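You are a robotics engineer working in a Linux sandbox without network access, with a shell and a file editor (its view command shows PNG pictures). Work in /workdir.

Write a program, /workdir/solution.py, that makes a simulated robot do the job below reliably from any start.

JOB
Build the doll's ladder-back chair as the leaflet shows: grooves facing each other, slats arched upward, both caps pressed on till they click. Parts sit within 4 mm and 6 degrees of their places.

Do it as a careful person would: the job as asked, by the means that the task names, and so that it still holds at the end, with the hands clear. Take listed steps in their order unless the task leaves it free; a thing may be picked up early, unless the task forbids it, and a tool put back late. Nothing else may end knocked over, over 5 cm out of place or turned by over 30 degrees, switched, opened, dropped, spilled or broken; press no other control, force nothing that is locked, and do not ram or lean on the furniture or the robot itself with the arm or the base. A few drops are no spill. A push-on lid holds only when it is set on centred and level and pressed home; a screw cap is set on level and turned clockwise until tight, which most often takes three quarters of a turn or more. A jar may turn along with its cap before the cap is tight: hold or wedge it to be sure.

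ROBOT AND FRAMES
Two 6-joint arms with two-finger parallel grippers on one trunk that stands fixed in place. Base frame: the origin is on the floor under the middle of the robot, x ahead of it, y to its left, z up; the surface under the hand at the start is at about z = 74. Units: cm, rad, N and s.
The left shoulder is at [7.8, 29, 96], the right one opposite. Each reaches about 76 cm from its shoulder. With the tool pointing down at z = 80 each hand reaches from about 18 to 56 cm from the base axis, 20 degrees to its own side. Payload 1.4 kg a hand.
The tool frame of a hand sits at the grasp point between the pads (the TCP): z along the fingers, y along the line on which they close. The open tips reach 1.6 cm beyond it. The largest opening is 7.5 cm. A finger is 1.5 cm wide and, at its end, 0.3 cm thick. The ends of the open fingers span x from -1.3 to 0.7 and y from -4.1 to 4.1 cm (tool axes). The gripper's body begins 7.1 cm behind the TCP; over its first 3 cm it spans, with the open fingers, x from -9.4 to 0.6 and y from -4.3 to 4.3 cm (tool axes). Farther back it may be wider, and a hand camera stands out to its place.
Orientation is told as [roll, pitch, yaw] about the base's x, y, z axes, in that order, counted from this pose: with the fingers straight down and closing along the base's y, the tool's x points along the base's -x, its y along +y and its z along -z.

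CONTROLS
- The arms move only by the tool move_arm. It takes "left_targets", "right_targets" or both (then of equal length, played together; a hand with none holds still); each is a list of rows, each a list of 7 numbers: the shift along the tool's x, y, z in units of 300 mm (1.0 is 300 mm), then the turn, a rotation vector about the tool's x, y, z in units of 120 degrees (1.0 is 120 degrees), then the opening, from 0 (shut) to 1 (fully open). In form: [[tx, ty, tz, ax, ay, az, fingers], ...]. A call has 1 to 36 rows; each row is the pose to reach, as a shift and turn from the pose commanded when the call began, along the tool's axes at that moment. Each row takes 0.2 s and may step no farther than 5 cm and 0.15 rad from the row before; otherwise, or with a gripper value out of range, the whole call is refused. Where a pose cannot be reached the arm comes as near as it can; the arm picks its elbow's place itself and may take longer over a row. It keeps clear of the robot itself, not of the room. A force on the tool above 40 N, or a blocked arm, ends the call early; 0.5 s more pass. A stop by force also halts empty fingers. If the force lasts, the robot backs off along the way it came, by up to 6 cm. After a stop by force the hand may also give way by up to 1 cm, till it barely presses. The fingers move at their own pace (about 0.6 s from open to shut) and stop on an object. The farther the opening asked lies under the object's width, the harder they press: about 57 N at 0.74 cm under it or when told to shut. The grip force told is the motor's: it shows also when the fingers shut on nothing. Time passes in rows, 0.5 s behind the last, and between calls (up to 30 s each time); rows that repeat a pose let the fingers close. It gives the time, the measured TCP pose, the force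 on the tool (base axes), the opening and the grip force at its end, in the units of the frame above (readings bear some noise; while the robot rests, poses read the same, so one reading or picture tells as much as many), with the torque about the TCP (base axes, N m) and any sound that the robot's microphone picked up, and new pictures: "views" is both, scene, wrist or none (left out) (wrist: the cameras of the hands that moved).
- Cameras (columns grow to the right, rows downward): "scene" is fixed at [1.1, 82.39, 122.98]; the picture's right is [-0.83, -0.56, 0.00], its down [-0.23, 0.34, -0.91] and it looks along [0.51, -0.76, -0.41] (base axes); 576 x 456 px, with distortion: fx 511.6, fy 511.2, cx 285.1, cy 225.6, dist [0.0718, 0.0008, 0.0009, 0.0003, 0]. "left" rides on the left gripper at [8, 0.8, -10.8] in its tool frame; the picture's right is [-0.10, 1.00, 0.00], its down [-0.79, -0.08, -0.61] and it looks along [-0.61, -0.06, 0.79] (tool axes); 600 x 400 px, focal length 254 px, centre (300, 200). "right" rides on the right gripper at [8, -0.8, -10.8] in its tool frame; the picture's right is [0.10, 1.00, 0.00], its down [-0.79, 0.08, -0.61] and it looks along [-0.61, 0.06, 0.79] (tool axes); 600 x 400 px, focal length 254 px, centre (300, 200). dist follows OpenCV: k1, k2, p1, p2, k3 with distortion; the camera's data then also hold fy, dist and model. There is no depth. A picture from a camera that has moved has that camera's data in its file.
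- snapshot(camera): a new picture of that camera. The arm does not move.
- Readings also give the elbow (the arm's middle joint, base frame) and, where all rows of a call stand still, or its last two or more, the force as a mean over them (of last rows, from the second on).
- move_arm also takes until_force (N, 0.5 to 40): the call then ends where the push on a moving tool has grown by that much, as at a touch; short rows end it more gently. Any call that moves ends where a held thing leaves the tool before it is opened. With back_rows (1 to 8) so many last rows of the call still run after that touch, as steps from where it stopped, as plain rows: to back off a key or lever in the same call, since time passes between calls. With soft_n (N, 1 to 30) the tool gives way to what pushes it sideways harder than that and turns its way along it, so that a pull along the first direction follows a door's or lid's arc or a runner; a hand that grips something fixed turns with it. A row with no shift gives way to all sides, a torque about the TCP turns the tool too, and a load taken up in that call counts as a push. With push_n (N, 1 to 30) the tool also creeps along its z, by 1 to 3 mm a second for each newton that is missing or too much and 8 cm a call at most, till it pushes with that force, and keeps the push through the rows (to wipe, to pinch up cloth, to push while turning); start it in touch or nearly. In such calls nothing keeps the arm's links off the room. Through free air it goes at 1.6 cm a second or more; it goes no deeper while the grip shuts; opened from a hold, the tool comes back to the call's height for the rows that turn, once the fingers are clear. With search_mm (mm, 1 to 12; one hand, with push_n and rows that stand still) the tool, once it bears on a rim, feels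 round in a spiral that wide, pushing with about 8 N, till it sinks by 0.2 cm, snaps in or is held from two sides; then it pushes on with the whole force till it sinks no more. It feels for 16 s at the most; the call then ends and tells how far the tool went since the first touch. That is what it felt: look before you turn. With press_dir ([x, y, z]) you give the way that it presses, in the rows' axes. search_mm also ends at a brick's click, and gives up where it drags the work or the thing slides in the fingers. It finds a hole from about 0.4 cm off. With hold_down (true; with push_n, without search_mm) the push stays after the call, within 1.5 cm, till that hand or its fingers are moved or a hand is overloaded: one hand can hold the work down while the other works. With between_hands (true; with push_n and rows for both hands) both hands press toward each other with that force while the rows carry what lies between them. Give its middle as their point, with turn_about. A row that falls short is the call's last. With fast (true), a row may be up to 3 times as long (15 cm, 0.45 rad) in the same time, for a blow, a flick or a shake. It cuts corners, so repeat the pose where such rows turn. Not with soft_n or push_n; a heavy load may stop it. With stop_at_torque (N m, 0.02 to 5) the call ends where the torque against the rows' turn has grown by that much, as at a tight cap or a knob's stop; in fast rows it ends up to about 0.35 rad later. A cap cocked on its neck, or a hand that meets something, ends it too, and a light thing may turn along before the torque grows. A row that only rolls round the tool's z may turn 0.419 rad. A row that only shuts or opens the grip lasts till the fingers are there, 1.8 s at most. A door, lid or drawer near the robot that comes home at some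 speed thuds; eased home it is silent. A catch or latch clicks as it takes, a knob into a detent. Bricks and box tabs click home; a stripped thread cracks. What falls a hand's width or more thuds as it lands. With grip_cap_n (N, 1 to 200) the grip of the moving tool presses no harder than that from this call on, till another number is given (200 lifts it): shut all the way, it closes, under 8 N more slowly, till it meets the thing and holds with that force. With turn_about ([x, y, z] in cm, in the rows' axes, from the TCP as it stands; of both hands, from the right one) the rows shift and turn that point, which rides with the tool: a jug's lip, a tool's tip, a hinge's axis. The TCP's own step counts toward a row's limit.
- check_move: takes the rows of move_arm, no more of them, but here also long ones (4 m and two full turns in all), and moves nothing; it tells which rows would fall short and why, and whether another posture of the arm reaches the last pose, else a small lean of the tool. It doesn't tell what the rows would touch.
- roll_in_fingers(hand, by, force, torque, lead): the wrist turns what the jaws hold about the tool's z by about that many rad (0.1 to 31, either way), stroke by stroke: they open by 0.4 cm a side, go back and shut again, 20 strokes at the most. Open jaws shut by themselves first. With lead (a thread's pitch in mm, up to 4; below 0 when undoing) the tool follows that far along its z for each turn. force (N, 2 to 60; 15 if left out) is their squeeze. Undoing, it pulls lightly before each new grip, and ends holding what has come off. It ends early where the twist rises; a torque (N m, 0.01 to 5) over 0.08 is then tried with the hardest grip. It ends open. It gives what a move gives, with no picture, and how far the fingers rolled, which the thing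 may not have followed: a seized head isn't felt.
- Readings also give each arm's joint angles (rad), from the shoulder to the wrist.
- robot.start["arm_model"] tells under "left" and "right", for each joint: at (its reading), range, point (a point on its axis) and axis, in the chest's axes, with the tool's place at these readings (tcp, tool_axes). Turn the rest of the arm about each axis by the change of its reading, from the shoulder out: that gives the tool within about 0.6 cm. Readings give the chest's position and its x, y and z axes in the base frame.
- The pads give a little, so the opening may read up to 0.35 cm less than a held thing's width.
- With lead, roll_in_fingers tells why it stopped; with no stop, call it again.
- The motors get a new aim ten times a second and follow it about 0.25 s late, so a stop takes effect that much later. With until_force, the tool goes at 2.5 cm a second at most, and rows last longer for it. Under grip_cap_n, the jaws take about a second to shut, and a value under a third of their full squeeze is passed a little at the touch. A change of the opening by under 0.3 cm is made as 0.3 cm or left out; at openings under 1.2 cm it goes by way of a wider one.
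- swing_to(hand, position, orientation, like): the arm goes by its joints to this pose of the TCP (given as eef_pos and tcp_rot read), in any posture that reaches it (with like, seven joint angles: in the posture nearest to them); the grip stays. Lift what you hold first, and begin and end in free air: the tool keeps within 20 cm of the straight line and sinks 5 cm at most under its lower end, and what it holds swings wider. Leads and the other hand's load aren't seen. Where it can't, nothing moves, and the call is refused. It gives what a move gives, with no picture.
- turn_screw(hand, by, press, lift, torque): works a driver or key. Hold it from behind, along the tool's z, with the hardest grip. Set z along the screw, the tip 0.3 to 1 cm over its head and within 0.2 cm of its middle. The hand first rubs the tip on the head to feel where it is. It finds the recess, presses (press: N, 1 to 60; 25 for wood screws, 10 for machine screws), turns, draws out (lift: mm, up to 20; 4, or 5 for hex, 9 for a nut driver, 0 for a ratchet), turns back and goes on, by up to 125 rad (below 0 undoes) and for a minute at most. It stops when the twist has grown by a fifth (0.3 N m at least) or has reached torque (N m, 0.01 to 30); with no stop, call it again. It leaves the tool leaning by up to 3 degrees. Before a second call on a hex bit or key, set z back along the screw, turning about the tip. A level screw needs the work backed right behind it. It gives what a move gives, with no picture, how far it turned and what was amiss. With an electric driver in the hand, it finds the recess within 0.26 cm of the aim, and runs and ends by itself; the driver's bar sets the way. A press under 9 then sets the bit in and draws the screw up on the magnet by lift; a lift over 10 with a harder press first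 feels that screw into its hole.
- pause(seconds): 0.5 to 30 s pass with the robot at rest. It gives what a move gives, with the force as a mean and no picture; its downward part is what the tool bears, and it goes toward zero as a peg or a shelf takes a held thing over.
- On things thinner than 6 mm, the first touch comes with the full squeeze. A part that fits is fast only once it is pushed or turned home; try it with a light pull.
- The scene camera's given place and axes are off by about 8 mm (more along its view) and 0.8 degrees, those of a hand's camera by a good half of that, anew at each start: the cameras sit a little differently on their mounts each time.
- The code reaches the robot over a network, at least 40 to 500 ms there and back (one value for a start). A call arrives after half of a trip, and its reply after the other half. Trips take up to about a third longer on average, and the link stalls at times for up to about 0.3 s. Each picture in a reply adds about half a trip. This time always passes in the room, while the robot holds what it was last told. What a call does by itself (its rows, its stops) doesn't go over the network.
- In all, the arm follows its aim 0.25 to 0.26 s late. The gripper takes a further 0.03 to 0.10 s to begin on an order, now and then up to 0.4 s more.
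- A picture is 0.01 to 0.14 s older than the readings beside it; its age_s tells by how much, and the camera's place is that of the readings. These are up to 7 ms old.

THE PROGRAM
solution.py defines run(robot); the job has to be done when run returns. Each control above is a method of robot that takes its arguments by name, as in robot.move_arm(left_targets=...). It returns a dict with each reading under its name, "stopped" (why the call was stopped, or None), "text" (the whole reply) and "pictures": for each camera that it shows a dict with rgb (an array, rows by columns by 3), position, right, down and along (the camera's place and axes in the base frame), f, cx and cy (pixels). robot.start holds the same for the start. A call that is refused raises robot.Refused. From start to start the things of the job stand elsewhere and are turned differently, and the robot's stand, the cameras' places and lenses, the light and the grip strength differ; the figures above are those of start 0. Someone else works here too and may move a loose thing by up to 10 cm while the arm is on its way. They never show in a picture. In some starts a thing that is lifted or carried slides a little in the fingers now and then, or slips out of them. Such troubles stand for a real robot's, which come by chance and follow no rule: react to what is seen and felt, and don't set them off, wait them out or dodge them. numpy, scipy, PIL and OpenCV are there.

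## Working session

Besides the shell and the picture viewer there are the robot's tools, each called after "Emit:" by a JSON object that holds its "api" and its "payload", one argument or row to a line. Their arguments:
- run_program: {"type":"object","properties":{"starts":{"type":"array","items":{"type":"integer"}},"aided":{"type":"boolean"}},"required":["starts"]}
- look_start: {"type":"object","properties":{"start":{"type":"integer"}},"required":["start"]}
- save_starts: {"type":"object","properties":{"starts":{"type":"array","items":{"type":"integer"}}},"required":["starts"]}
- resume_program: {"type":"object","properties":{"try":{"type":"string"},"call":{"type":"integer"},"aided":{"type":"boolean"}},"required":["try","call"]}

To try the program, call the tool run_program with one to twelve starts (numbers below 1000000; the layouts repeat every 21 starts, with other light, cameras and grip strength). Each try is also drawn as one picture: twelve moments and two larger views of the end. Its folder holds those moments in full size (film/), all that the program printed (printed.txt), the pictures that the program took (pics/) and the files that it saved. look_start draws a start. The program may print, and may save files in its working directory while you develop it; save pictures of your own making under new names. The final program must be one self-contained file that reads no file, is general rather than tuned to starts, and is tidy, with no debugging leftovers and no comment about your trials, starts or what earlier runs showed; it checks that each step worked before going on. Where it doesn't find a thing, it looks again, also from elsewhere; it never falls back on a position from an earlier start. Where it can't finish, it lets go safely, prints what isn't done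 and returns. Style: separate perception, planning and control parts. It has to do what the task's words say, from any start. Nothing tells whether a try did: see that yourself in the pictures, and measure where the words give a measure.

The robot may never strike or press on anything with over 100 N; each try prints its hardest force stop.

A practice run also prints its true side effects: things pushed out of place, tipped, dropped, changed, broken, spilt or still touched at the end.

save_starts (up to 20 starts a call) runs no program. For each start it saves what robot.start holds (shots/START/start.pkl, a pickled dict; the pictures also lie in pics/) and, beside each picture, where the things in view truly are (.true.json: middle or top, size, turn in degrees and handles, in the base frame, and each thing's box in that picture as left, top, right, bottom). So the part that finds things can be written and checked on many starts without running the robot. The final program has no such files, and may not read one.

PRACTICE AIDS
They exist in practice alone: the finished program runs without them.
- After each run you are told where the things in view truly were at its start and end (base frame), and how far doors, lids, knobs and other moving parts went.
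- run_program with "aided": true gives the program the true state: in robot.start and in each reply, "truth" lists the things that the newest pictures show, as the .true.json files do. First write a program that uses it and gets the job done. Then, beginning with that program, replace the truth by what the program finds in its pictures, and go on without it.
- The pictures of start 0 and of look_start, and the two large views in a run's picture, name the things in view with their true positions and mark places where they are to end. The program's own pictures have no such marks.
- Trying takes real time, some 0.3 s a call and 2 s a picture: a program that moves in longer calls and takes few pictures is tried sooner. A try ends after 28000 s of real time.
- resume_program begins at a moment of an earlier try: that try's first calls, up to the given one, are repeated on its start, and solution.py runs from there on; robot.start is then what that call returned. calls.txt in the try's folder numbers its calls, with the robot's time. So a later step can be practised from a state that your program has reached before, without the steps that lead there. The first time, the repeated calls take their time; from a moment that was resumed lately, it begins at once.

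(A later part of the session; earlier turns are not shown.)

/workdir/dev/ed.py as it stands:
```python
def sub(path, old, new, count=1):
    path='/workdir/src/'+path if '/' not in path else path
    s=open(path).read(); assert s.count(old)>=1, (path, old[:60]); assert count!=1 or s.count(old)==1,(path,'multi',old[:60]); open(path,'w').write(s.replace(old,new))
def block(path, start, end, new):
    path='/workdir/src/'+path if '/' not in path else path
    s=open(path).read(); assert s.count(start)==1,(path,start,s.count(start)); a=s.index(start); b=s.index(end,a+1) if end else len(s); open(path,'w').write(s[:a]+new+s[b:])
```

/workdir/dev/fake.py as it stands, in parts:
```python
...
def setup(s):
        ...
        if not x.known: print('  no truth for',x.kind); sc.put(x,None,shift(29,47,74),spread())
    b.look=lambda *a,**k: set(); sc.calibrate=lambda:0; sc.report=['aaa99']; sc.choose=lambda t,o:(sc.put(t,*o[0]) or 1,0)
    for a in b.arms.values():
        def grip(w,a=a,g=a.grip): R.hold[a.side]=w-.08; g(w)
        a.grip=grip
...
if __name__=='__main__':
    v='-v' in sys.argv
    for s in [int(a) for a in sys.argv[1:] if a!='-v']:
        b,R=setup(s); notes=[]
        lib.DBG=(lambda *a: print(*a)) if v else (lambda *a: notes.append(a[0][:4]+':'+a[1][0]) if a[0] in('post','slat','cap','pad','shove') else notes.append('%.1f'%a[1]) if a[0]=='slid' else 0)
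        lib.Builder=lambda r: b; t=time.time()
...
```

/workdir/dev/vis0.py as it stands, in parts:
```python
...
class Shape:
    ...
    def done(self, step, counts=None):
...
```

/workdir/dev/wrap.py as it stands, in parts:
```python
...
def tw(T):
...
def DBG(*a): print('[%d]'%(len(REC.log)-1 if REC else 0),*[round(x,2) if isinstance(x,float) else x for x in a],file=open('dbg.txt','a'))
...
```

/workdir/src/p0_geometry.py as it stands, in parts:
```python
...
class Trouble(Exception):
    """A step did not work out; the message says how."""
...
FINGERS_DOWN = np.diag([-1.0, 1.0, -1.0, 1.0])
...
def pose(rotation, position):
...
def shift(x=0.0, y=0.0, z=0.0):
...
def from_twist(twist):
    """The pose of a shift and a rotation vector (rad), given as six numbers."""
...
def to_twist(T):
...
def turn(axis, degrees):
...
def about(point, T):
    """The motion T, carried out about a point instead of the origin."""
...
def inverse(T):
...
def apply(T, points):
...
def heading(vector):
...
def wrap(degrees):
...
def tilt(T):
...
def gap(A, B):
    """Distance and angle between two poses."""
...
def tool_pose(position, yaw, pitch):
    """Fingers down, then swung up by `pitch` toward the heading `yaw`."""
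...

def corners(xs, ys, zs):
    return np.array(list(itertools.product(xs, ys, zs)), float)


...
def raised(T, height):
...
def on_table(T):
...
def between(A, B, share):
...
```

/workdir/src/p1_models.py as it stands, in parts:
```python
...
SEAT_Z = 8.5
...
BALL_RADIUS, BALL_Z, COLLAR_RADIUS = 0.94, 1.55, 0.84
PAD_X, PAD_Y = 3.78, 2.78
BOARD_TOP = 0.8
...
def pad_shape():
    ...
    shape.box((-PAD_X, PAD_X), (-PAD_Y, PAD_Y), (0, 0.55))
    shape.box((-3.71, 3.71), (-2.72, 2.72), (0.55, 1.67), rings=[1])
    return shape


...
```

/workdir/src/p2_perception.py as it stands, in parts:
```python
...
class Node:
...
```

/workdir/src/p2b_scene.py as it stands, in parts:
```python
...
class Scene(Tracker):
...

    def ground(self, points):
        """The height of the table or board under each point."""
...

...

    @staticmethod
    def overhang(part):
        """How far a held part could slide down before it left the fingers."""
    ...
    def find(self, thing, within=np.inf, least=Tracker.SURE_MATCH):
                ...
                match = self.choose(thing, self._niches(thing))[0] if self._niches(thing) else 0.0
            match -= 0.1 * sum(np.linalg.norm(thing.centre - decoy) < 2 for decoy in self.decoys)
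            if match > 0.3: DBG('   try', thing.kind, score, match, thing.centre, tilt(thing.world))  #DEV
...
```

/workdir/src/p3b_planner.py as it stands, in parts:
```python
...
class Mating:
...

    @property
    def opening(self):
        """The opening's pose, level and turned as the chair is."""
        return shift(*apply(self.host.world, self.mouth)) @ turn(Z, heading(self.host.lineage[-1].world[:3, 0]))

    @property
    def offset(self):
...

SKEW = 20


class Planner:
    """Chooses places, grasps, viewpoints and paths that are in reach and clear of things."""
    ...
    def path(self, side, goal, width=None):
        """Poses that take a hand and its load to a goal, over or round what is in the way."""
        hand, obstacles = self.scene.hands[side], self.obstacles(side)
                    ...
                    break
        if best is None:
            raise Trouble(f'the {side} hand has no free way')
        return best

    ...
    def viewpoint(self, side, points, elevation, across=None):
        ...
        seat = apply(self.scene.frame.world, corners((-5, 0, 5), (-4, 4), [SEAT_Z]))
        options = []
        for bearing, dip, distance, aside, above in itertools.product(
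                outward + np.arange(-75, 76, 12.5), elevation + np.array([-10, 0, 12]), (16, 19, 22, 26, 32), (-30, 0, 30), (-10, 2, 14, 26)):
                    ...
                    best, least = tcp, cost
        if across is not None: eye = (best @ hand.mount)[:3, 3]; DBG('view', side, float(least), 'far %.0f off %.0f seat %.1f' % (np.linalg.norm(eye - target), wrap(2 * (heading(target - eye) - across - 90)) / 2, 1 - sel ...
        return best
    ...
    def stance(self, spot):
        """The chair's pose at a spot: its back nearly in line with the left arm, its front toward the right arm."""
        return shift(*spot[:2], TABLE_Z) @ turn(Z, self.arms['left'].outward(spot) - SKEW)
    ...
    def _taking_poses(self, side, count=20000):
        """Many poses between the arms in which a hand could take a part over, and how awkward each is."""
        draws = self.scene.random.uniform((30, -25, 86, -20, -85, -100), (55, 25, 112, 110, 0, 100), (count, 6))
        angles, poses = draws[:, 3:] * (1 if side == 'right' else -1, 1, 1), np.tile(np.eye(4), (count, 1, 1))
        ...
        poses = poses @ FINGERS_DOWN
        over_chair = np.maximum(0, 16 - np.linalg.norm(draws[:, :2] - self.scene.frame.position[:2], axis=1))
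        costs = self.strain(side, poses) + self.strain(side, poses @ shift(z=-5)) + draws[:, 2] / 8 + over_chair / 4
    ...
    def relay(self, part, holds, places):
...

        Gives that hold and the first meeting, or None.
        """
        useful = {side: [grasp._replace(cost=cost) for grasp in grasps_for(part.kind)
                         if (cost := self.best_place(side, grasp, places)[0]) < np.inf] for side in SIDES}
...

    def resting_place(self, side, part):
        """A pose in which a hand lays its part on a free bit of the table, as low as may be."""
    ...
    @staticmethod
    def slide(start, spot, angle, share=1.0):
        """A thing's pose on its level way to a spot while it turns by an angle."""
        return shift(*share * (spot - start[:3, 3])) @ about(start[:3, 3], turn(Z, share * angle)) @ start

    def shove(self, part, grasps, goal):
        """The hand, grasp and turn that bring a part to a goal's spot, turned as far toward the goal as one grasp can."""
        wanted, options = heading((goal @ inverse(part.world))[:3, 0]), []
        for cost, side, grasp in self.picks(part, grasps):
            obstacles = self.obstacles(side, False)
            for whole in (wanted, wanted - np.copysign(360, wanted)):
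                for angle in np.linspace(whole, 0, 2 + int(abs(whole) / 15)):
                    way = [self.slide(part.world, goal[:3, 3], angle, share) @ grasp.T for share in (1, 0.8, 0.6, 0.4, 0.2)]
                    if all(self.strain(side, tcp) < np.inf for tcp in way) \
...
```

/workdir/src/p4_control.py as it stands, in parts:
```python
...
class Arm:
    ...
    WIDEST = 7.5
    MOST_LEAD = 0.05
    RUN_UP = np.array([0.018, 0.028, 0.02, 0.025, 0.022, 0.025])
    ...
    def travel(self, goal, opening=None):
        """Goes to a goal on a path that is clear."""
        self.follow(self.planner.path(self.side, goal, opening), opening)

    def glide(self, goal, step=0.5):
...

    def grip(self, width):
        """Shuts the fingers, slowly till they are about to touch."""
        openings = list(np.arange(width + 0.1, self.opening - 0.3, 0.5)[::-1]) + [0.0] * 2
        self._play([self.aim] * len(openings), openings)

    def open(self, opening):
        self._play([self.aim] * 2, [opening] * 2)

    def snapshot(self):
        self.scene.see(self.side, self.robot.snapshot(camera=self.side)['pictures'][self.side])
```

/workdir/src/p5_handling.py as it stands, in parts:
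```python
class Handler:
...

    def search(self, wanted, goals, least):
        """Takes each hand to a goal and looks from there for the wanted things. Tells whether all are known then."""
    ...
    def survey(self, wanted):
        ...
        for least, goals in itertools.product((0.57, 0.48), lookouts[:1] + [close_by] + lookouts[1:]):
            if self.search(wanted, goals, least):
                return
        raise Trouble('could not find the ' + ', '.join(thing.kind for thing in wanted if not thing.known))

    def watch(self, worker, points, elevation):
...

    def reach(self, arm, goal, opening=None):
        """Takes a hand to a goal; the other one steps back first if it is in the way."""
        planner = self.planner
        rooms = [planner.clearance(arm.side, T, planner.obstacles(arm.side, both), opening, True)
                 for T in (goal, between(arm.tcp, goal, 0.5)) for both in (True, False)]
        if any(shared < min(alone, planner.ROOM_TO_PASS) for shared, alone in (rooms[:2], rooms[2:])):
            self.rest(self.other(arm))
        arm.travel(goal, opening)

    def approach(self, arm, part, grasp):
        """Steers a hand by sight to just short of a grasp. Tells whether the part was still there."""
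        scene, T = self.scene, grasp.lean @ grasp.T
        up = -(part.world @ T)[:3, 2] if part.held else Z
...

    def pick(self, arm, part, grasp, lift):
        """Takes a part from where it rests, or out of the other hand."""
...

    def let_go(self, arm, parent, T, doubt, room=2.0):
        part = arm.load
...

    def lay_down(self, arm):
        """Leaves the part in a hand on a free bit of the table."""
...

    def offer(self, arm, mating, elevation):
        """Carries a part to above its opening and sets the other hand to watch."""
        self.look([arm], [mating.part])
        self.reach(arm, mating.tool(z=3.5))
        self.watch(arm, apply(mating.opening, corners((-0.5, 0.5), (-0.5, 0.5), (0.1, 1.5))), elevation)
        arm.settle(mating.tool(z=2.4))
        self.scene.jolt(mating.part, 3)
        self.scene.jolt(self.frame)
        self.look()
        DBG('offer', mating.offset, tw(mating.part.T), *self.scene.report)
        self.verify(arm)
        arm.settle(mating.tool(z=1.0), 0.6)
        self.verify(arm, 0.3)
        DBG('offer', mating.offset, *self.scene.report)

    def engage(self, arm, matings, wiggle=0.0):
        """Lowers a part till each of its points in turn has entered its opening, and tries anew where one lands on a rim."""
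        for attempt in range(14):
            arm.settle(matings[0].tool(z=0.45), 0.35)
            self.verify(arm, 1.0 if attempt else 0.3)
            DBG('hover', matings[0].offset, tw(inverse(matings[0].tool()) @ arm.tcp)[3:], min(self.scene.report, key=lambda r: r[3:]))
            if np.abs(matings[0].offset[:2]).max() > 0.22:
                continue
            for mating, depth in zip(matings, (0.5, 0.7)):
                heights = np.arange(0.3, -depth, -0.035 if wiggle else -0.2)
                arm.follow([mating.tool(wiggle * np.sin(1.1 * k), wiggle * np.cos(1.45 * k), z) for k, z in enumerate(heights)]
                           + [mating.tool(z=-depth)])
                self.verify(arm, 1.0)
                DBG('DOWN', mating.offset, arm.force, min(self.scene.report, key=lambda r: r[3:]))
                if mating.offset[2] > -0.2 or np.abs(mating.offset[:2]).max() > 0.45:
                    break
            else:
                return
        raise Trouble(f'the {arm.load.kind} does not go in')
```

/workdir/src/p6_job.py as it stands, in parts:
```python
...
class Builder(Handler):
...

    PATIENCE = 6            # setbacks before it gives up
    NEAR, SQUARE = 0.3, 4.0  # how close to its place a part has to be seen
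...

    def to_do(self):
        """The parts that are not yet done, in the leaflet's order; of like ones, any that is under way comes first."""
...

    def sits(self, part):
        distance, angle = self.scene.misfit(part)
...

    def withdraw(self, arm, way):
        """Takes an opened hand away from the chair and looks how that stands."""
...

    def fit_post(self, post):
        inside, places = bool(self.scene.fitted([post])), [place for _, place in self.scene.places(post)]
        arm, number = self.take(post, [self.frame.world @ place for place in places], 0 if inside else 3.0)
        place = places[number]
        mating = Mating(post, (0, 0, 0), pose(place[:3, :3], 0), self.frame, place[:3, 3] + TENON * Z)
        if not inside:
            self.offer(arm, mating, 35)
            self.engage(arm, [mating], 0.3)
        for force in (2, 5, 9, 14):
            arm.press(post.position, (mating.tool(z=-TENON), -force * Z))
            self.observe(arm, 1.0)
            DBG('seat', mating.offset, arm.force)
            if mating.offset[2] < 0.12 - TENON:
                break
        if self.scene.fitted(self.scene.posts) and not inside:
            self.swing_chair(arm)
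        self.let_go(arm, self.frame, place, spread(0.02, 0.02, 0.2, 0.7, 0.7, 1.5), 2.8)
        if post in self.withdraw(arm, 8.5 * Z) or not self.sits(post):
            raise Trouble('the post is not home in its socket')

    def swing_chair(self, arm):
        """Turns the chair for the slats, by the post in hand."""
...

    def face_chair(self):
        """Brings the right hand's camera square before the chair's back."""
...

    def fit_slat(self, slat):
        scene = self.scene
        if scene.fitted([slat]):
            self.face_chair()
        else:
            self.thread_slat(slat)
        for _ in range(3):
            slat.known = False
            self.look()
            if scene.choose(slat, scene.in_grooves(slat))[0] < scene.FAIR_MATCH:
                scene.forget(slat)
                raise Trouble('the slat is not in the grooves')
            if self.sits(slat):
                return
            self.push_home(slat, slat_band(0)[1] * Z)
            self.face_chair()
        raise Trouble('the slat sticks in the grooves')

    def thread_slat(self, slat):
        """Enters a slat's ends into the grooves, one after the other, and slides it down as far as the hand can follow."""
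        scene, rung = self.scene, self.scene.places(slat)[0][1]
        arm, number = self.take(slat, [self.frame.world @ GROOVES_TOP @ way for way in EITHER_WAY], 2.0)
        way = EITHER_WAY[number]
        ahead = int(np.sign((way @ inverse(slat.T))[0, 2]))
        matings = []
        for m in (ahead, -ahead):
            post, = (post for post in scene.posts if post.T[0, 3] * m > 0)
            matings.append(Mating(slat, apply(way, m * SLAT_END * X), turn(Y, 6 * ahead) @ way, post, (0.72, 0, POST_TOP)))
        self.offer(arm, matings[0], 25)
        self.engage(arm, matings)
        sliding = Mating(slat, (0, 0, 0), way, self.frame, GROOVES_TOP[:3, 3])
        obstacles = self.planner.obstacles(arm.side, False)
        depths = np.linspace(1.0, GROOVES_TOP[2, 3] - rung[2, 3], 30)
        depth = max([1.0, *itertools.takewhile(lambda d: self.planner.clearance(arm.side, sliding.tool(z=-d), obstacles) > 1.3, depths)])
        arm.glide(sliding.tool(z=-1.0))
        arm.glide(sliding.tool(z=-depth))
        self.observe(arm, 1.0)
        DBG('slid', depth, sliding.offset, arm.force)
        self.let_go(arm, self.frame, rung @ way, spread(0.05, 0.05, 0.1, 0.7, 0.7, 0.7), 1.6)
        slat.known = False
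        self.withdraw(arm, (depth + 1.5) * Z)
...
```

```bash
cd /workdir/dev && export OMP_NUM_THREADS=1 OPENBLAS_NUM_THREADS=1 && python - <<'E'
from ed import *
sub('p4_control.py',"MOST_LEAD = 0.05","MOST_LEAD = 0.03")
sub('p2b_scene.py',"0.1 * sum(np.linalg.norm(thing.centre - decoy)","0.1 * any(np.linalg.norm(thing.centre - decoy)")
P='p5_handling.py'
sub(P,'''    def search(self, wanted''','''    def gauge(self, arm):
        arm.snapshot()
        self.scene.gauge(arm.load)

    def search(self, wanted''')
sub(P,"""            if self.search(wanted, goals, least):
                return
        raise Trouble('could not find the ' + ', '.join(thing.kind for thing in wanted if not thing.known))
""","""            if self.search(wanted, goals, least):
                return
""")
block(P,"    def reach(self","    def approach",'''    def reach(self, arm, goal, opening=None):
        """Takes a hand to a goal; the other one steps back first if it is in the way."""
        planner = self.planner
        rooms = [planner.clearance(arm.side, T, planner.obstacles(arm.side, both), opening, True)
                 for T in (goal, between(arm.tcp, goal, 0.5)) for both in (True, False)]
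        if all(shared >= min(alone, planner.ROOM_TO_PASS) for shared, alone in (rooms[:2], rooms[2:])):
            if way := planner.path(arm.side, goal, opening):
                return arm.follow(way, opening)
        self.rest(self.other(arm))
        return arm.travel(goal, opening)

''')
sub('p3b_planner.py',"""        if best is None:
            raise Trouble(f'the {side} hand has no free way')
""","")
sub('p3b_planner.py',"over or round what is in the way.","over or round what is in the way; None if there are none.")
sub('p4_control.py',"""        self.follow(self.planner.path(self.side, goal, opening), opening)
""","""        way = self.planner.path(self.side, goal, opening)
        if not way:
            raise Trouble(f'the {self.side} hand has no free way')
        self.follow(way, opening)
""")
block(P,"    def pick(self","    def let_go",'''    def pick(self, arm, part, grasp, lift=0.0):
        """Takes a part from where it rests, or out of the other hand."""
        scene = self.scene
        if not self.approach(arm, part, grasp):
            scene.distrust(part)
            raise Trouble(f'the {part.kind} is not where it was')
        goal = part.world @ grasp.lean @ grasp.T
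        tip = apply(goal, 1.6 * Z)
        arm.glide(raised(goal, -0.25 * (tip[2] < scene.ground(tip) + 0.25)), 0.2)
        off = to_twist(inverse(goal) @ arm.tcp) * (1, 0, 1, 0, 1, 0)
        if not arm.grip(grasp.width):
            scene.distrust(part)
            raise Trouble(f'the fingers did not close on the {part.kind}')
        scene.hold(part, arm.hand, inverse(grasp.T @ from_twist(off)))
        if lift:
            arm.glide(raised(arm.tcp, lift + 1.3))

    def hand_over(self, giver, targets):
        """Passes a part to the other hand, as a step toward a hold in which it can go to one of the targets."""
        part, taker = giver.load, self.other(giver)
        self.gauge(giver)
        plan = self.planner.relay(part, [(giver.side, giver.hold)], targets)
        if plan is None:
            self.lay_down(giver)
            raise Trouble(f'the {part.kind} has to be taken anew')
        meeting, grasp = plan[1]
        DBG('hand over', giver.side, meeting[:3, 3], self.planner.arms[giver.side].joints(meeting), tw(grasp.T))
        self.rest(taker)
        giver.travel(meeting)
        self.gauge(giver)
        taker.travel(part.world @ grasp.T @ shift(z=-5.5), grasp.opening)
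        try:
            self.pick(taker, part, grasp)
            giver.open(giver.hand.width + 1.0)
        finally:
            idle = giver if taker.load else taker
            idle.glide(idle.tcp @ shift(z=-5), 1.0)
        self.rest(giver)

    def take(self, part, targets, lift):
        """Gets a part into a hand that can bring it to one of the targets. Gives that arm and the target's number."""
        planner, side_grasps = self.planner, side_grasps_for(part.kind)
        for _ in range(7):
            arm = next((arm for arm in self.arms.values() if arm.load is part), None)
            if arm:
                number = planner.best_place(arm.side, arm.hold, targets, 0.5)[1]
                if number is not None and (held_from_above(part) or part.kind == 'cap'):
                    return arm, number
                self.hand_over(arm, targets)
            elif choice := planner.first_hold(part, targets):
                DBG(part.kind, choice[0], tw(choice[1].T), tilt(choice[1].lean))
                self.pick(self.arms[choice[0]], part, choice[1], 0 if self.scene.fitted([part]) else lift)
            elif part.kind == 'cap' and part.parent is None and (picks := planner.picks(part, side_grasps)):
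                angle = planner.arms[picks[0][1]].outward(part.position) - heading(part.world[:3, 2])
                self.shove(part, side_grasps, about(part.centre, turn(Z, angle)) @ part.world)
            else:
                raise Trouble(f'no hand can take the {part.kind} as it lies')
        raise Trouble(f'no hand gets a good hold of the {part.kind}')

''')
block(P,"    def offer(self",None,'''    def offer(self, arm, mating, elevation):
        """Carries a part to above its opening, high enough even if it slides in the fingers, and sets the other hand to watch."""
        for height in (2.5 + self.scene.overhang(mating.part), 3.5):
            self.gauge(arm)
            self.reach(arm, mating.tool(z=height))
        self.watch(arm, apply(mating.opening, corners((-0.5, 0.5), (-0.5, 0.5), (0.1, 1.5))), elevation)
        arm.settle(mating.tool(z=2.4))
        self.scene.jolt(mating.part, 3)
        self.scene.jolt(self.frame)
        self.look()
        DBG('offer', mating.offset, tw(mating.part.T), *self.scene.report)
        self.verify(arm)
        arm.settle(mating.tool(z=1.0), 0.6)
        self.verify(arm, 0.3)
        DBG('offer', mating.offset, *self.scene.report)

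    def engage(self, arm, matings, wiggle=0.0, leeway=0.45):
        """Lowers a part till each of its points in turn has entered its opening, and tries anew where one lands on a rim.

        It feels about by `wiggle` on the way down; a point that is more than `leeway` off has gone past its opening.
        """
        stood = self.frame.world
        for attempt in range(16):
            arm.settle(matings[0].tool(z=0.45), 0.35)
            self.verify(arm, 1.0 if attempt else 0.3)
            DBG('hover', matings[0].offset, tw(inverse(matings[0].tool()) @ arm.tcp)[3:], min(self.scene.report, key=lambda r: r[3:]))
            if gap(stood, self.frame.world)[0] > 2 or tilt(self.frame.world) > 4:
                raise Trouble('the chair has shifted')
            if np.abs(matings[0].offset[:2]).max() > 0.22:
                continue
            for mating, depth in zip(matings, (0.5, 0.7)):
                heights = np.arange(0.3, -depth, -0.035 if wiggle else -0.2)
                sway = wiggle * np.sin(np.outer(np.arange(len(heights)), (1.1, 1.45)) + self.scene.random.uniform(0, 2 * np.pi, 2))
                arm.follow([mating.tool(x, y, z) for (x, y), z in zip(sway, heights)] + [mating.tool(z=-depth)])
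                self.verify(arm, 1.0)
                DBG('DOWN', mating.offset, arm.force, min(self.scene.report, key=lambda r: r[3:]))
                if mating.offset[2] > -0.2 or np.abs(mating.offset[:2]).max() > leeway:
                    break
            else:
                return
        raise Trouble(f'the {arm.load.kind} does not go in')
''')
sub('p2b_scene.py',"    def ground(self",'''    def distrust(self, part):
        """Notes that a loose part was not to be had where it seemed to be."""
        if not part.held:
            self.decoys.append(part.centre)
            self.forget(part)

    def ground(self''')
P='p4_control.py'
block(P,"    def grip(self","    def open(",'''    def grip(self, width):
        """Shuts the fingers, slowly till they are about to touch. Unless they stop at this width, they open again."""
        before, holds = self.opening, False
        openings = list(np.arange(width + 0.1, before - 0.3, 0.5)[::-1]) + [0.0] * 2
        try:
            self._play([self.aim] * len(openings), openings)
            DBG('grip', self.hand.width, self.force)
            holds = abs(self.hand.width - width) < 0.35 and not self.empty
        finally:
            if not holds:
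                self.open(before)
        return holds

''')
sub(P,"""    @property
    def empty(self):""","""    @property
    def hold(self):
        return Grasp(inverse(self.load.T), self.hand.width, self.hand.width, 0.0)

    @property
    def empty(self):""")
P='p3b_planner.py'
sub(P,"    def resting_place",'''    def first_hold(self, part, places):
        """The hand and grasp by which to pick up a part that is to go to one of the places; None if there is none."""
        from_above, from_side = grasps_for(part.kind), side_grasps_for(part.kind)
        choice = self.transfer(part, from_above + from_side * (part.kind == 'cap'), places)
        if choice or self.scene.fitted([part]):
            return choice
        plan = self.relay(part, [(side, grasp) for _, side, grasp in self.picks(part, from_above + from_side)[:20]], places)
        return plan and plan[0]

    def resting_place''')
sub(P,"""        Gives that hold and the first meeting, or None.
        \"\"\"
""","""        Gives that hold and the first meeting, or None. A cap is too small for two hands.
        \"\"\"
        if part.kind == 'cap':
            return None
""")
P='p6_job.py'
block(P,"    PATIENCE =","    def to_do",'''    PATIENCE = 8            # setbacks with one part before it gives up

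    def __init__(self, robot):
        super().__init__(robot)
        self.done, self.clicked = [], []

''')
block(P,"    def sits(self","    def withdraw",'''    def sits(self, part, near=0.3, square=4.0):
        """Whether a part is seen in its place, within a distance and an angle."""
        distance, angle = self.scene.misfit(part)
        DBG('sits', part.kind, distance, angle, part.kind == 'slat' and self.scene.bite(part), *self.scene.report)
        return distance < near and angle < square and (part.kind != 'slat' or self.scene.bite(part) > 0.1)

    def place_chair(self, part):
        """Sets the chair where both arms can work on it, and out of the way of the next part."""
        planner, stands = self.planner, self.frame.world
        handy = np.linalg.norm(stands[:3, 3] - planner.BEST_SITE) < 4 and gap(stands, planner.stance(stands[:3, 3]))[1] < 15
        if handy and (part.parent or planner.picks(part, grasps_for(part.kind) + side_grasps_for(part.kind))):
            return
        for _ in range(5):
            goal = planner.site()
            distance, angle = gap(self.frame.world, goal)
            if distance < 1.5 and angle < (20 if self.done else 10):
                return
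            self.shove(self.frame, grasps_for('frame'), goal)
        raise Trouble('the chair does not come to stand where it should')

''')
block(P,"    def fit_post","    def face_chair",'''    def fit_post(self, post):
        inside, places = bool(self.scene.fitted([post])), [place for _, place in self.scene.places(post)]
        arm, number = self.take(post, [self.frame.world @ place for place in places], 3.0)
        place = places[number]
        mating = Mating(post, (0, 0, 0), pose(place[:3, :3], 0), self.frame, place[:3, 3] + TENON * Z)
        if not inside:
            self.offer(arm, mating, 35)
            self.engage(arm, [mating], 0.3)
        for force in (2, 5, 9, 14):
            arm.press(post.position, (mating.tool(z=-TENON), -force * Z))
            self.observe(arm, 1.0)
            DBG('seat', mating.offset, arm.force)
            if mating.offset[2] < 0.12 - TENON:
                break
        if mating.offset[2] > -TENON / 2:
            raise Trouble('the post jams in its socket')
        self.let_go(arm, self.frame, place, spread(0.02, 0.02, 0.2, 0.7, 0.7, 1.5), 2.8)
        if post in self.withdraw(arm, 8.5 * Z) or not self.sits(post):
            raise Trouble('the post is not home in its socket')

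''')
block(P,"    def fit_slat",None,'''    def fit_slat(self, slat):
        scene = self.scene
        if not scene.fitted([slat]):
            self.thread_slat(slat)
        for _ in range(3):
            self.face_chair()
            slat.known = False
            self.look()
            if scene.choose(slat, scene.in_grooves(slat))[0] < scene.FAIR_MATCH:
                scene.forget(slat)
                raise Trouble('the slat is not in the grooves')
            if self.sits(slat):
                return
            self.push_home(slat, slat_band(0)[1] * Z)
        raise Trouble('the slat sticks in the grooves')

    def thread_slat(self, slat):
        """Enters a slat's ends into the grooves, one after the other, and slides it down as far as the hand can follow."""
        scene, rung = self.scene, self.scene.places(slat)[0][1]
        arm, number = self.take(slat, [self.frame.world @ GROOVES_TOP @ way for way in EITHER_WAY], 2.0)
        way = EITHER_WAY[number]
        ahead = int(np.sign((way @ inverse(slat.T))[0, 2]))
        matings = []
        for m in (ahead, -ahead):
            post, = (post for post in scene.posts if post.T[0, 3] * m > 0)
            matings.append(Mating(slat, apply(way, m * SLAT_OUTER * X), turn(Y, 6 * ahead) @ way, post, (0.44, 0, POST_TOP)))
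        sliding = Mating(slat, (0, 0, 0), way, self.frame, GROOVES_TOP[:3, 3])
        self.offer(arm, matings[0], 25)
        for _ in range(5):
            self.engage(arm, matings, leeway=0.26)
            obstacles = self.planner.obstacles(arm.side, False)
            depths = np.linspace(1.0, GROOVES_TOP[2, 3] - rung[2, 3], 30)
            depth = max([1.0, *itertools.takewhile(lambda d: self.planner.clearance(arm.side, sliding.tool(z=-d), obstacles) > 1.3, depths)])
            arm.glide(sliding.tool(z=-1.0))
            arm.glide(sliding.tool(z=-depth))
            self.observe(arm, 1.0)
            DBG('slid', depth, sliding.offset, scene.bite(slat), arm.force)
            if scene.bite(slat) > 0.13:
                self.let_go(arm, self.frame, rung @ way, spread(0.05, 0.05, 0.1, 0.7, 0.7, 0.7), 1.6)
                slat.known = False
                self.withdraw(arm, (depth + 1.5) * Z)
                slat.known = True
                return
            arm.glide(sliding.tool(z=2.0))
            self.verify(arm, 1.0)
        raise Trouble('an end of the slat keeps missing its groove')

    def push_home(self, part, point, beyond=np.zeros(3)):
        """Sets the shut fingertips on a part in the chair, pushes it down and draws it toward its place, or a little beyond."""
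        host, place = self.scene.places(part)[0]
        part.known = False
        choice = self.planner.transfer(part, pokes_at(point), [host.world @ place])
        part.known = True
        if choice is None:
            raise Trouble(f'no hand gets at the {part.kind}')
        arm, poke = self.arms[choice[0]], choice[1]
        DBG('poke', arm.side, tw(poke.T))
        if self.approach(arm, part, poke):
            start, home = part.world @ poke.T, raised(host.world @ place @ poke.T, -0.3)
            down = raised(start, home[2, 3] - start[2, 3])
            arm.glide(down, 0.3)
            arm.press(apply(down, 1.6 * Z), (down, -2 * Z), (pose(down[:3, :3], home[:3, 3] + beyond), -2 * Z))
            self.scene.put(part, host, place, spread(0.1, 0.1, 0.2, 3, 2, 2))
            self.withdraw(arm, start[:3, 3] + 3 * Z - arm.tcp[:3, 3])

    def fit_cap(self, cap):
        inside, places = bool(self.scene.fitted([cap])), self.scene.places(cap)
        if inside and cap.parent in self.clicked:
            return
        arm, number = self.take(cap, [post.world @ place for post, place in places], 2.0)
        post, place = places[number]
        if not inside:
            mating = Mating(cap, (0, 0, 0), turn(Z, heading((post.T @ place)[:3, 0])), post, PIN_TOP * Z)
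            self.offer(arm, mating, 15)
            self.engage(arm, [mating])
        try:
            self.press_cap(arm, post, self.scene.places(post)[0][1] @ place)
        finally:
            if arm.load:
                self.let_go(arm, post, place, spread(0.03, 0.03, 0.1, 1, 1))
        if cap in self.withdraw(arm, 4 * Z):
            raise Trouble('the cap is not on its pin')
        if post not in self.clicked:
            raise Trouble('the cap has yet to be pressed home')

    def press_cap(self, arm, post, home):
        """Presses the cap in hand straight down, ever harder till it clicks. One that is held from the side is only set on."""
        cap, arm.clicked = arm.load, False
        for force in (4, 9, 13, 16, 19, 22, 26, 30) if held_from_above(cap) else [1]:
            goal = on_table(self.frame.world) @ home @ inverse(cap.T)
            arm.press(cap.position, (goal, -force * Z))
            if arm.clicked:
                self.clicked.append(post)
                break
            self.observe(arm, 1.0)
            DBG('press', force, cap.seen_from(post)[:3, 3], arm.force, tilt(cap.seen_from(post)), tilt(post.world), tilt(self.frame.world))
        arm.press(cap.position, (goal, 0 * Z))

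    def fit_pad(self, pad):
        if not self.scene.fitted([pad]):
            self.lay_in_pad(pad)
        for _ in range(3):
            self.scene.loosen(pad, spread(0.1, 0.1, 0.2, 3, 2, 2))
            if pad in self.examine():
                raise Trouble('the pad is not in the seat')
            if self.sits(pad, 0.25, 3.5):
                return
            self.push_home(pad, PAD_TOP * Z, -0.9 * self.frame.world[:3, 1])
        raise Trouble('the pad does not lie flat in the seat')

    def lay_in_pad(self, pad):
        """Sets the pad's front edge into the recess, with the hand leaning away from the chair's back, and lets it sink in."""
        front, lean = (0, RECESS_Y[0] + 0.3, SEAT_Z), turn(X, 15)
        arm, number = self.take(pad, [self.frame.world @ shift(*front) @ lean @ shift(y=PAD_Y) @ way for way in EITHER_WAY], 2.0)
        way = EITHER_WAY[number]
        mating = Mating(pad, apply(way, -PAD_Y * Y), lean @ way, self.frame, front)
        self.offer(arm, mating, 40)
        self.engage(arm, [mating], 0.2)
        arm.glide(mating.tool(y=-0.45, z=-0.4), 0.15)
        self.let_go(arm, self.frame, SEAT @ way, spread(0.05, 0.1, 0.2, 4, 1, 1), 0.8)
        self.withdraw(arm, -4 * arm.tcp[:3, 2])

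    def examine(self):
        """Looks the chair over from two sides, with the hands off it. Returns the things that are not where they should be."""
        self.watch(self.arms['right'], self.face_chair(), 30)
        return self.look()

    def inspect(self):
        for part in self.done:
            self.scene.loosen(part, loose(0.1, 1))
        astray = self.examine()
        for part in self.done:
            if part in astray or (part.kind != 'cap' and not self.sits(part, 0.4, 6.0)):
                self.done.remove(part)
                raise Trouble(f'the {part.kind} has left its place')

    def back_off(self, empty_hands):
        """After a setback: lifts the hands clear and, if so told, lays down what they hold."""
        for arm in self.arms.values():
            if arm.load is self.frame:
                self.set_down(arm, on_table(self.frame.world))
            elif self.planner.clearance(arm.side, arm.tcp, self.planner.obstacles(arm.side, False), loaded=True) < 3.0:
                arm.glide(raised(arm.tcp, 4), 1.0)
            if arm.load and empty_hands:
                self.lay_down(arm)

    def work(self):
        """Goes on from wherever the job stands till it is finished."""
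        scene = self.scene
        steps = {'post': self.fit_post, 'slat': self.fit_slat, 'cap': self.fit_cap, 'pad': self.fit_pad}
        self.survey(scene.boards + [self.frame] + self.to_do())
        while self.to_do():
            part = self.to_do()[0]
            for thing in (self.frame, part):
                if not thing.known:
                    raise Trouble(f'the {thing.kind} is nowhere to be seen')
            self.place_chair(part)
            steps[part.kind](part)
            self.done.append(part)
        self.inspect()

    def leave(self):
        """Lets go of everything and takes the hands away."""
        for _ in range(3):
            try:
                self.back_off(True)
                for arm in self.arms.values():
                    self.rest(arm)
                return
            except Trouble as trouble:
                print(f'Setback: {trouble}.')

    def build(self):
        self.scene.calibrate()
        setbacks = []           # for each setback, how many parts were done by then
        while setbacks.count(len(self.done)) < self.PATIENCE:
            try:
                if setbacks:
                    self.back_off(setbacks.count(len(self.done)) == self.PATIENCE // 2)
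                self.work()
                break
            except Trouble as trouble:
                DBG('TROUBLE', trouble)
                print(f'Setback: {trouble}.')
                setbacks.append(len(self.done))
        self.leave()
        print('Not done: ' + ', '.join(part.kind for part in self.to_do()) + '.' if self.to_do() else 'The chair is built.')


def run(robot):
    Builder(robot).build()
''')
sub('p1_models.py',"PAD_X, PAD_Y = 3.78, 2.78","PAD_X, PAD_Y, PAD_TOP = 3.78, 2.78, 1.67")
sub('p1_models.py',"(0.55, 1.67)","(0.55, PAD_TOP)")
P='p5_handling.py'
block(P,"    def shove(self","    def lay_down",'''    def set_down(self, arm, place):
        """Lowers the thing in a hand to a place just under it, lets go and looks whether it stays there."""
        thing, goal = arm.load, place @ inverse(arm.load.T)
        arm.settle(raised(goal, 0.8))
        arm.glide(raised(goal, -0.1), 0.25)
        self.let_go(arm, None, level_with(place, thing.world), spread())
        self.scene.jolt(thing, 1.5)
        arm.glide(raised(arm.tcp, 4), 1.0)
        if thing in self.look([arm]):
            raise Trouble(f'the {thing.kind} is not where it was put')

    def shove(self, thing, grasps, goal):
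        """Carries a thing low over the table to a goal's spot, and turns it toward the goal."""
        side, grasp, angle = self.planner.shove(thing, grasps, goal)
        DBG('shove', side, grasp.T[:3, 3], angle, goal[:2, 3])
        arm, rest = self.arms[side], thing.world
        self.pick(arm, thing, grasp, 1.0)
        self.rest(self.other(arm))
        count = int(max(gap(rest, goal)[0] / 1.2, abs(angle) / 5)) + 2
        way = [slide(level_with(rest, thing.world), goal[:3, 3], angle, share) for share in np.linspace(0, 1, count)]
        arm.follow([raised(T, 1.8) @ inverse(thing.T) for T in way])
        self.set_down(arm, way[-1])

''')
block('p3b_planner.py',"    @staticmethod\n    def slide","    def shove","")
sub('p3b_planner.py',"self.slide(","slide(")
open('/workdir/src/p0_geometry.py','a').write('''

def slide(start, spot, angle, share=1.0):
    """A thing's pose on its straight way to a spot while it turns about the vertical by an angle."""
    return shift(*share * (spot - start[:3, 3])) @ about(start[:3, 3], turn(Z, share * angle)) @ start


def level_with(rest, T):
    """The pose that is as high and as tilted as `rest`, but placed and turned as T is."""
    return slide(rest, np.r_[T[:2, 3], rest[2, 3]], heading((T @ inverse(rest))[:3, 0]))
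''')
s=open('fake.py').read()
s=s.replace("R.hold[a.side]=w-.08; g(w)","R.hold[a.side]=w-.08; return g(w)").replace("b.look=lambda","b.gauge=lambda a:0; b.look=lambda")
s=s.replace("if a[0]=='slid' else 0)","if a[0]=='slid' else notes.append('<%s>'%a[3].replace('far ','').replace('off ','').replace('seat ','')) if a[0]=='view' else notes.append('HO') if a[0]=='hand over' else 0)")
s=s.replace("    v='-v' in sys.argv","    v='-v' in sys.argv; lib.SKEW=float(os.environ.get('SKEW',20))")
open('fake.py','w').write(s)
E
(SKEW=20 python fake.py 0 1 2 10 16 18 > ../tmp/f1.txt &  SKEW=32 python fake.py 0 1 2 10 16 18 > ../tmp/f2.txt; wait); cat ../tmp/f1.txt ../tmp/f2.txt
```

```text
The chair is built.
0 ok cpu 63 rows 1540 calls 171 shov:l post:r <32 -54 1.0> post:l <32 3 1.0> slat:l <26 40 1.0> 5.8 <26 5 1.0> slat:l <26 40 1.0> 5.9 <26 5 1.0> slat:l <26 40 1.0> 3.8 <26 5 1.0> cap:l <32 5 1.0> cap:r <26 9 0.8> pad:r <32 -77 1.0> <19 5 0.8> <22 6 1.0> <19 5 0.8> <22 6 1.0>
The chair is built.
1 ok cpu 67 rows 1479 calls 166 shov:r post:r <32 -54 1.0> post:l <32 3 1.0> slat:l <26 40 1.0> 5.8 <26 5 1.0> slat:l <26 40 1.0> 5.9 <26 5 1.0> slat:l <26 40 1.0> 3.8 <26 5 1.0> cap:l <32 5 1.0> cap:r <32 -4 1.0> pad:r <32 -77 1.0> <19 5 0.8> <22 -6 1.0> <19 5 0.8> <22 -6 1.0>
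The chair is built.
2 ok cpu 64 rows 1544 calls 171 shov:r post:r <32 -55 1.0> post:l <32 3 1.0> slat:l <26 40 1.0> 5.8 <26 5 1.0> slat:l <26 40 1.0> 5.9 <26 5 1.0> slat:l <26 40 1.0> 3.8 <26 5 1.0> cap:l <32 5 1.0> cap:r <26 8 0.8> pad:r <32 -77 1.0> <19 5 0.8> <22 -6 1.0> <19 5 0.8> <22 -6 1.0>
The chair is built.
10 ok cpu 60 rows 1607 calls 179 shov:l shov:l post:r <32 -54 1.0> post:l <32 3 0.8> slat:l <26 40 1.0> 5.8 <26 5 1.0> slat:l <26 40 1.0> 5.9 <26 5 1.0> slat:l <26 40 1.0> 3.8 <26 5 1.0> cap:l <32 5 1.0> cap:r <26 8 0.8> pad:r <32 -77 1.0> <19 5 0.8> <22 -6 1.0> <19 5 0.8> <22 -6 1.0>
The chair is built.
16 ok cpu 59 rows 1571 calls 170 shov:l post:r <32 -54 1.0> post:l <32 3 1.0> slat:l <26 40 1.0> 5.8 <26 5 1.0> slat:l <26 40 1.0> 5.9 <26 5 1.0> slat:l <26 40 1.0> 3.8 <26 5 1.0> cap:l <32 5 1.0> cap:r <26 9 0.8> pad:r <32 -77 1.0> <19 5 0.8> <22 6 1.0> <19 5 0.8> <22 6 1.0>
The chair is built.
18 ok cpu 61 rows 1511 calls 167 shov:l post:r <32 -54 1.0> post:l <32 3 1.0> slat:l <26 40 1.0> 5.8 <26 5 1.0> slat:l <26 40 1.0> 5.9 <26 5 1.0> slat:l <26 40 1.0> 3.8 <26 5 1.0> cap:l <32 5 1.0> cap:r <26 -3 0.8> pad:r <32 -77 1.0> <19 5 0.8> <22 6 1.0> <19 5 0.8> <22 6 1.0>
The chair is built.
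0 ok cpu 69 rows 1585 calls 172 shov:l post:r <32 -54 1.0> post:l <32 14 1.0> slat:l <26 26 1.0> 5.5 <26 3 1.0> slat:l <26 27 0.8> 5.9 <26 3 1.0> slat:l <26 27 0.8> 3.8 <26 3 1.0> cap:l <26 -4 1.0> cap:r <32 -1 1.0> pad:r <32 -64 1.0> <19 3 0.8> <22 6 1.0> <19 3 0.8> <22 6 1.0>
The chair is built.
1 ok cpu 65 rows 1498 calls 164 shov:r post:r <32 -54 1.0> post:l <32 14 1.0> slat:l <26 26 1.0> 5.5 <26 4 1.0> slat:l <26 27 0.8> 5.9 <26 4 1.0> slat:l <26 27 0.8> 3.8 <26 4 1.0> cap:l <32 -4 1.0> cap:r <32 -1 1.0> pad:r <32 -65 1.0> <19 4 0.8> <22 6 1.0> <19 4 0.8> <22 6 1.0>
The chair is built.
2 ok cpu 67 rows 1588 calls 169 shov:r post:r <32 -55 1.0> post:l <32 14 1.0> slat:l <26 27 0.8> 5.8 <26 4 1.0> slat:l <26 27 0.8> 5.9 <26 4 1.0> slat:l <26 27 0.8> 3.8 <26 4 1.0> cap:l <32 -4 1.0> cap:r <32 -1 1.0> pad:r <32 -65 1.0> <19 4 0.8> <22 6 1.0> <19 4 0.8> <22 6 1.0>
The chair is built.
10 ok cpu 65 rows 1590 calls 177 shov:l shov:l post:r <32 -54 1.0> post:l <32 14 1.0> slat:l <26 27 0.8> 5.8 <26 3 1.0> slat:l <26 27 0.8> 5.9 <26 3 1.0> slat:l <26 27 0.8> 3.8 <26 3 1.0> cap:l <32 -4 1.0> cap:r <32 -1 1.0> pad:r <32 -65 1.0> <19 3 0.8> <22 6 1.0> <19 3 0.8> <22 6 1.0>
The chair is built.
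16 ok cpu 61 rows 1620 calls 170 shov:l post:r <32 -54 1.0> post:l <32 14 1.0> slat:l <26 27 0.8> 5.8 <26 3 1.0> slat:l <26 27 0.8> 5.9 <26 3 1.0> slat:l <26 27 0.8> 3.8 <26 3 1.0> cap:l <32 -4 1.0> cap:r <32 -1 1.0> pad:r <32 -65 1.0> <19 3 0.8> <22 6 1.0> <19 3 0.8> <22 6 1.0>
The chair is built.
18 ok cpu 63 rows 1519 calls 164 shov:l post:r <32 -54 1.0> post:l <32 14 1.0> slat:l <26 27 0.8> 5.8 <26 4 1.0> slat:l <26 27 0.8> 5.9 <26 4 1.0> slat:l <26 27 0.8> 3.8 <26 4 1.0> cap:l <26 -4 1.0> cap:r <32 -0 1.0> pad:r <32 -64 1.0> <19 4 0.8> <22 6 1.0> <19 4 0.8> <22 6 1.0>
```

```bash
cd /workdir/dev && export OMP_NUM_THREADS=1 OPENBLAS_NUM_THREADS=1 && cat > s7.py <<'E'
from fake import *
import lib
lib.SKEW=float(sys.argv[1]); lib.DBG=lambda *a:0
b,R=setup(1); pl=b.planner; sc=b.scene; old=pl.viewpoint; n=[0]
def vp(side,points,elevation,across=None):
    n[0]+=1
    if n[0] in (1,2,3,9,10,11):
        hand,target=sc.hands[side],np.mean(points,0); ob=pl.obstacles(side); outward=pl.arms[side].outward(target)
        bl=[x for x in sc.blockers() if x.parent is not hand.tcp]; seat=apply(sc.frame.world,corners((-5,0,5),(-4,4),[SEAT_Z]))
        print('--',n[0],side,'outward %.0f ideal %.0f'%(outward,wrap(2*(across+90))/2))
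        for bearing in outward+np.arange(-75,76,15):
            res=[]; why=[0,0,0]
            for distance in (16,19,22,26,32):
                for dip,aside,above,roll in itertools.product(elevation+np.array([-12,0,12,24]),(-40,-20,0,20,40),(-22,-10,2,14,26),(0,)):
                    eye=target-distance*(turn(Z,bearing)@turn(Y,dip))[:3,0]; tcp=tool_pose(eye,bearing+aside,52+above-dip)@shift(*-hand.camera.T[:3,3])
                    if pl.slack(side,tcp)<=.05: why[0]+=1; continue
                    if (hidden(eye,points,bl)|pl._out_of_view(side,tcp,points)).mean()>.3: why[1]+=1; continue
                    if pl.clearance(side,tcp,ob,0.)<=3: why[2]+=1; continue
                    res.append((distance,round(pl._out_of_view(side,tcp,seat).mean(),1),dip,aside,above))
                if res: break
            if res: print('  b%.0f'%bearing,*min(res),'n',len(res),end=' |')
        print()
    return old(side,points,elevation,across)
pl.viewpoint=vp; b.build()
E
python s7.py 20 > ../tmp/f1.txt & python s7.py 0 > ../tmp/f2.txt; wait; cat ../tmp/f1.txt
```

```text
-- 1 left outward -37 ideal 30
  b-112 26 0.0 23 40 -10 n 4 |  b-97 26 0.0 23 40 -10 n 5 |  b-82 22 0.0 23 -40 -10 n 3 |  b-67 22 0.0 23 -40 -10 n 1 |  b-52 22 0.0 23 -40 -10 n 2 |  b-37 22 0.0 23 -40 -10 n 3 |  b-22 22 0.0 23 -40 2 n 4 |  b-7 26 0.2 23 40 -22 n 1 |  b8 26 0.3 23 40 -10 n 1 |
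-- 2 right outward 38 ideal 23
  b-7 26 0.2 23 -40 -22 n 3 |  b8 22 0.3 23 -40 -10 n 1 |  b23 26 0.3 23 -40 -22 n 5 |  b38 26 0.0 23 40 -10 n 6 |  b53 22 0.3 23 40 -22 n 2 |  b68 22 0.3 23 -40 2 n 2 |  b83 22 0.0 23 40 2 n 2 |  b98 26 0.0 23 20 14 n 7 |  b113 26 0.0 23 -20 26 n 6 |
-- 3 right outward 39 ideal 24
  b-6 22 0.0 13 -40 -22 n 1 |  b9 22 0.2 13 -40 -22 n 1 |  b24 22 0.2 13 -40 -22 n 2 |  b39 22 0.0 13 -40 -22 n 2 |  b54 22 0.2 13 -40 -22 n 8 |  b69 22 0.0 13 40 -22 n 16 |  b84 19 0.2 13 -40 -22 n 1 |  b99 22 0.0 13 -40 -22 n 5 |  b114 22 1.0 13 -40 26 n 2 |
-- 9 right outward 48 ideal 43
  b33 26 0.0 3 -40 -22 n 5 |  b48 22 1.0 3 -40 26 n 7 |  b63 19 1.0 3 40 26 n 1 |  b78 22 0.2 3 -40 -22 n 8 |  b93 22 0.2 3 40 -22 n 5 |  b108 22 1.0 3 -40 26 n 2 |  b123 22 1.0 3 -40 26 n 1 |
-- 10 left outward -41 ideal -50
  b-116 22 1.0 3 40 26 n 1 |  b-101 22 1.0 3 20 26 n 1 |  b-86 22 0.3 3 -40 -10 n 2 |  b-71 22 1.0 3 -40 14 n 4 |  b-56 22 1.0 3 -40 14 n 5 |  b-41 22 1.0 3 -40 26 n 5 |  b-26 22 1.0 3 -40 26 n 3 |  b-11 26 0.0 3 40 -22 n 6 |  b4 26 0.0 15 40 -22 n 1 |
-- 11 left outward -48 ideal 29
  b-108 32 0.0 28 0 14 n 9 |  b-93 32 0.0 28 0 14 n 11 |  b-78 32 0.0 28 -20 14 n 14 |  b-63 32 0.0 28 -20 14 n 13 |  b-48 32 0.0 28 -20 14 n 7 |
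The chair is built.
```

```bash
cd /workdir/dev && export OMP_NUM_THREADS=1 OPENBLAS_NUM_THREADS=1 && python - <<'E'
from ed import *
sub('p0_geometry.py',"def corners(xs, ys, zs):\n    return np.array(list(itertools.product(xs, ys, zs)), float)",'''def tool_poses(yaws, pitches, rolls):
    """A stack of poses at the origin, turned as by `tool_pose` and then rolled about the fingers."""
    poses = np.tile(np.eye(4), (len(yaws), 1, 1))
    poses[:, :3, :3] = Rotation.from_euler('ZYZ', np.c_[yaws, -pitches, -rolls], degrees=True).as_matrix()
    return poses @ FINGERS_DOWN


def corners(*ranges):
    return np.array(list(itertools.product(*ranges)), float)''')
P='p3b_planner.py'
block(P,"        options = []\n        for bearing, dip","        if across is not None: eye",'''        bearing, dip, distance, aside, above = corners(outward + np.arange(-75, 76, 12.5), elevation + np.array([-12, 0, 12]),
                                                       range(17, 33, 3), range(-40, 41, 20), range(-22, 27, 12)).T
        eyes = target - distance[:, None] * tool_poses(bearing, 90 - dip, 0 * dip)[:, :3, 2]
        tcps = tool_poses(bearing + aside, 52 + above - dip, 0 * dip) @ shift(*-hand.mount[:3, 3])
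        tcps[:, :3, 3] += eyes
        costs = distance + abs(dip - elevation) / 5 + abs(bearing + aside - outward) / 25 + cdist(eyes, [hand.camera.position])[:, 0] / 20
        costs += 0 if across is None else 14 * abs(np.cos(np.radians(bearing - across)))
        costs[self.slack(side, tcps) < 0.05] = np.inf
        best, least = self.lookout(side), np.inf
        for k in np.argsort(costs):
            if costs[k] < least:
                missed = hidden(eyes[k], points, blockers) | self._out_of_view(side, tcps[k], points)
                cost = costs[k] + 30 * missed.mean() + 10 * self._out_of_view(side, tcps[k], seat).mean()
                if cost < least and self.clearance(side, tcps[k], obstacles, 0.0) > 3.0:
                    best, least = tcps[k], cost
''')
block(P,"        draws = self.scene.random.uniform","        over_chair",'''        draws = self.scene.random.uniform((30, -25, 86, -20, 0, -100), (55, 25, 112, 110, 85, 100), (count, 6))
        poses = tool_poses(draws[:, 3] * (1 if side == 'right' else -1), draws[:, 4], draws[:, 5])
        poses[:, :3, 3] = draws[:, :3]
''')
sub(P,"SKEW = 20\n\n\n","")
sub(P,"- SKEW)","- 28)")
sub(P,"its back nearly in line with the left arm, its front toward the right arm.","turned so that each arm can set in a post and watch the other at it.")
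E
(python fake.py 0 1 2 3 4 5 6 7 8 9 10 > ../tmp/f1.txt &  python fake.py 11 12 13 14 15 16 17 18 19 20 > ../tmp/f2.txt; wait); cat ../tmp/f1.txt ../tmp/f2.txt | grep -v 'is built' | awk 'NR<3{print;next}{gsub(/ <[^>]*>/,"");print}'
```

```text
Still running in the background as job /tmp/bash_jobs.1000/538a1e985e00 (pid 5269).
```

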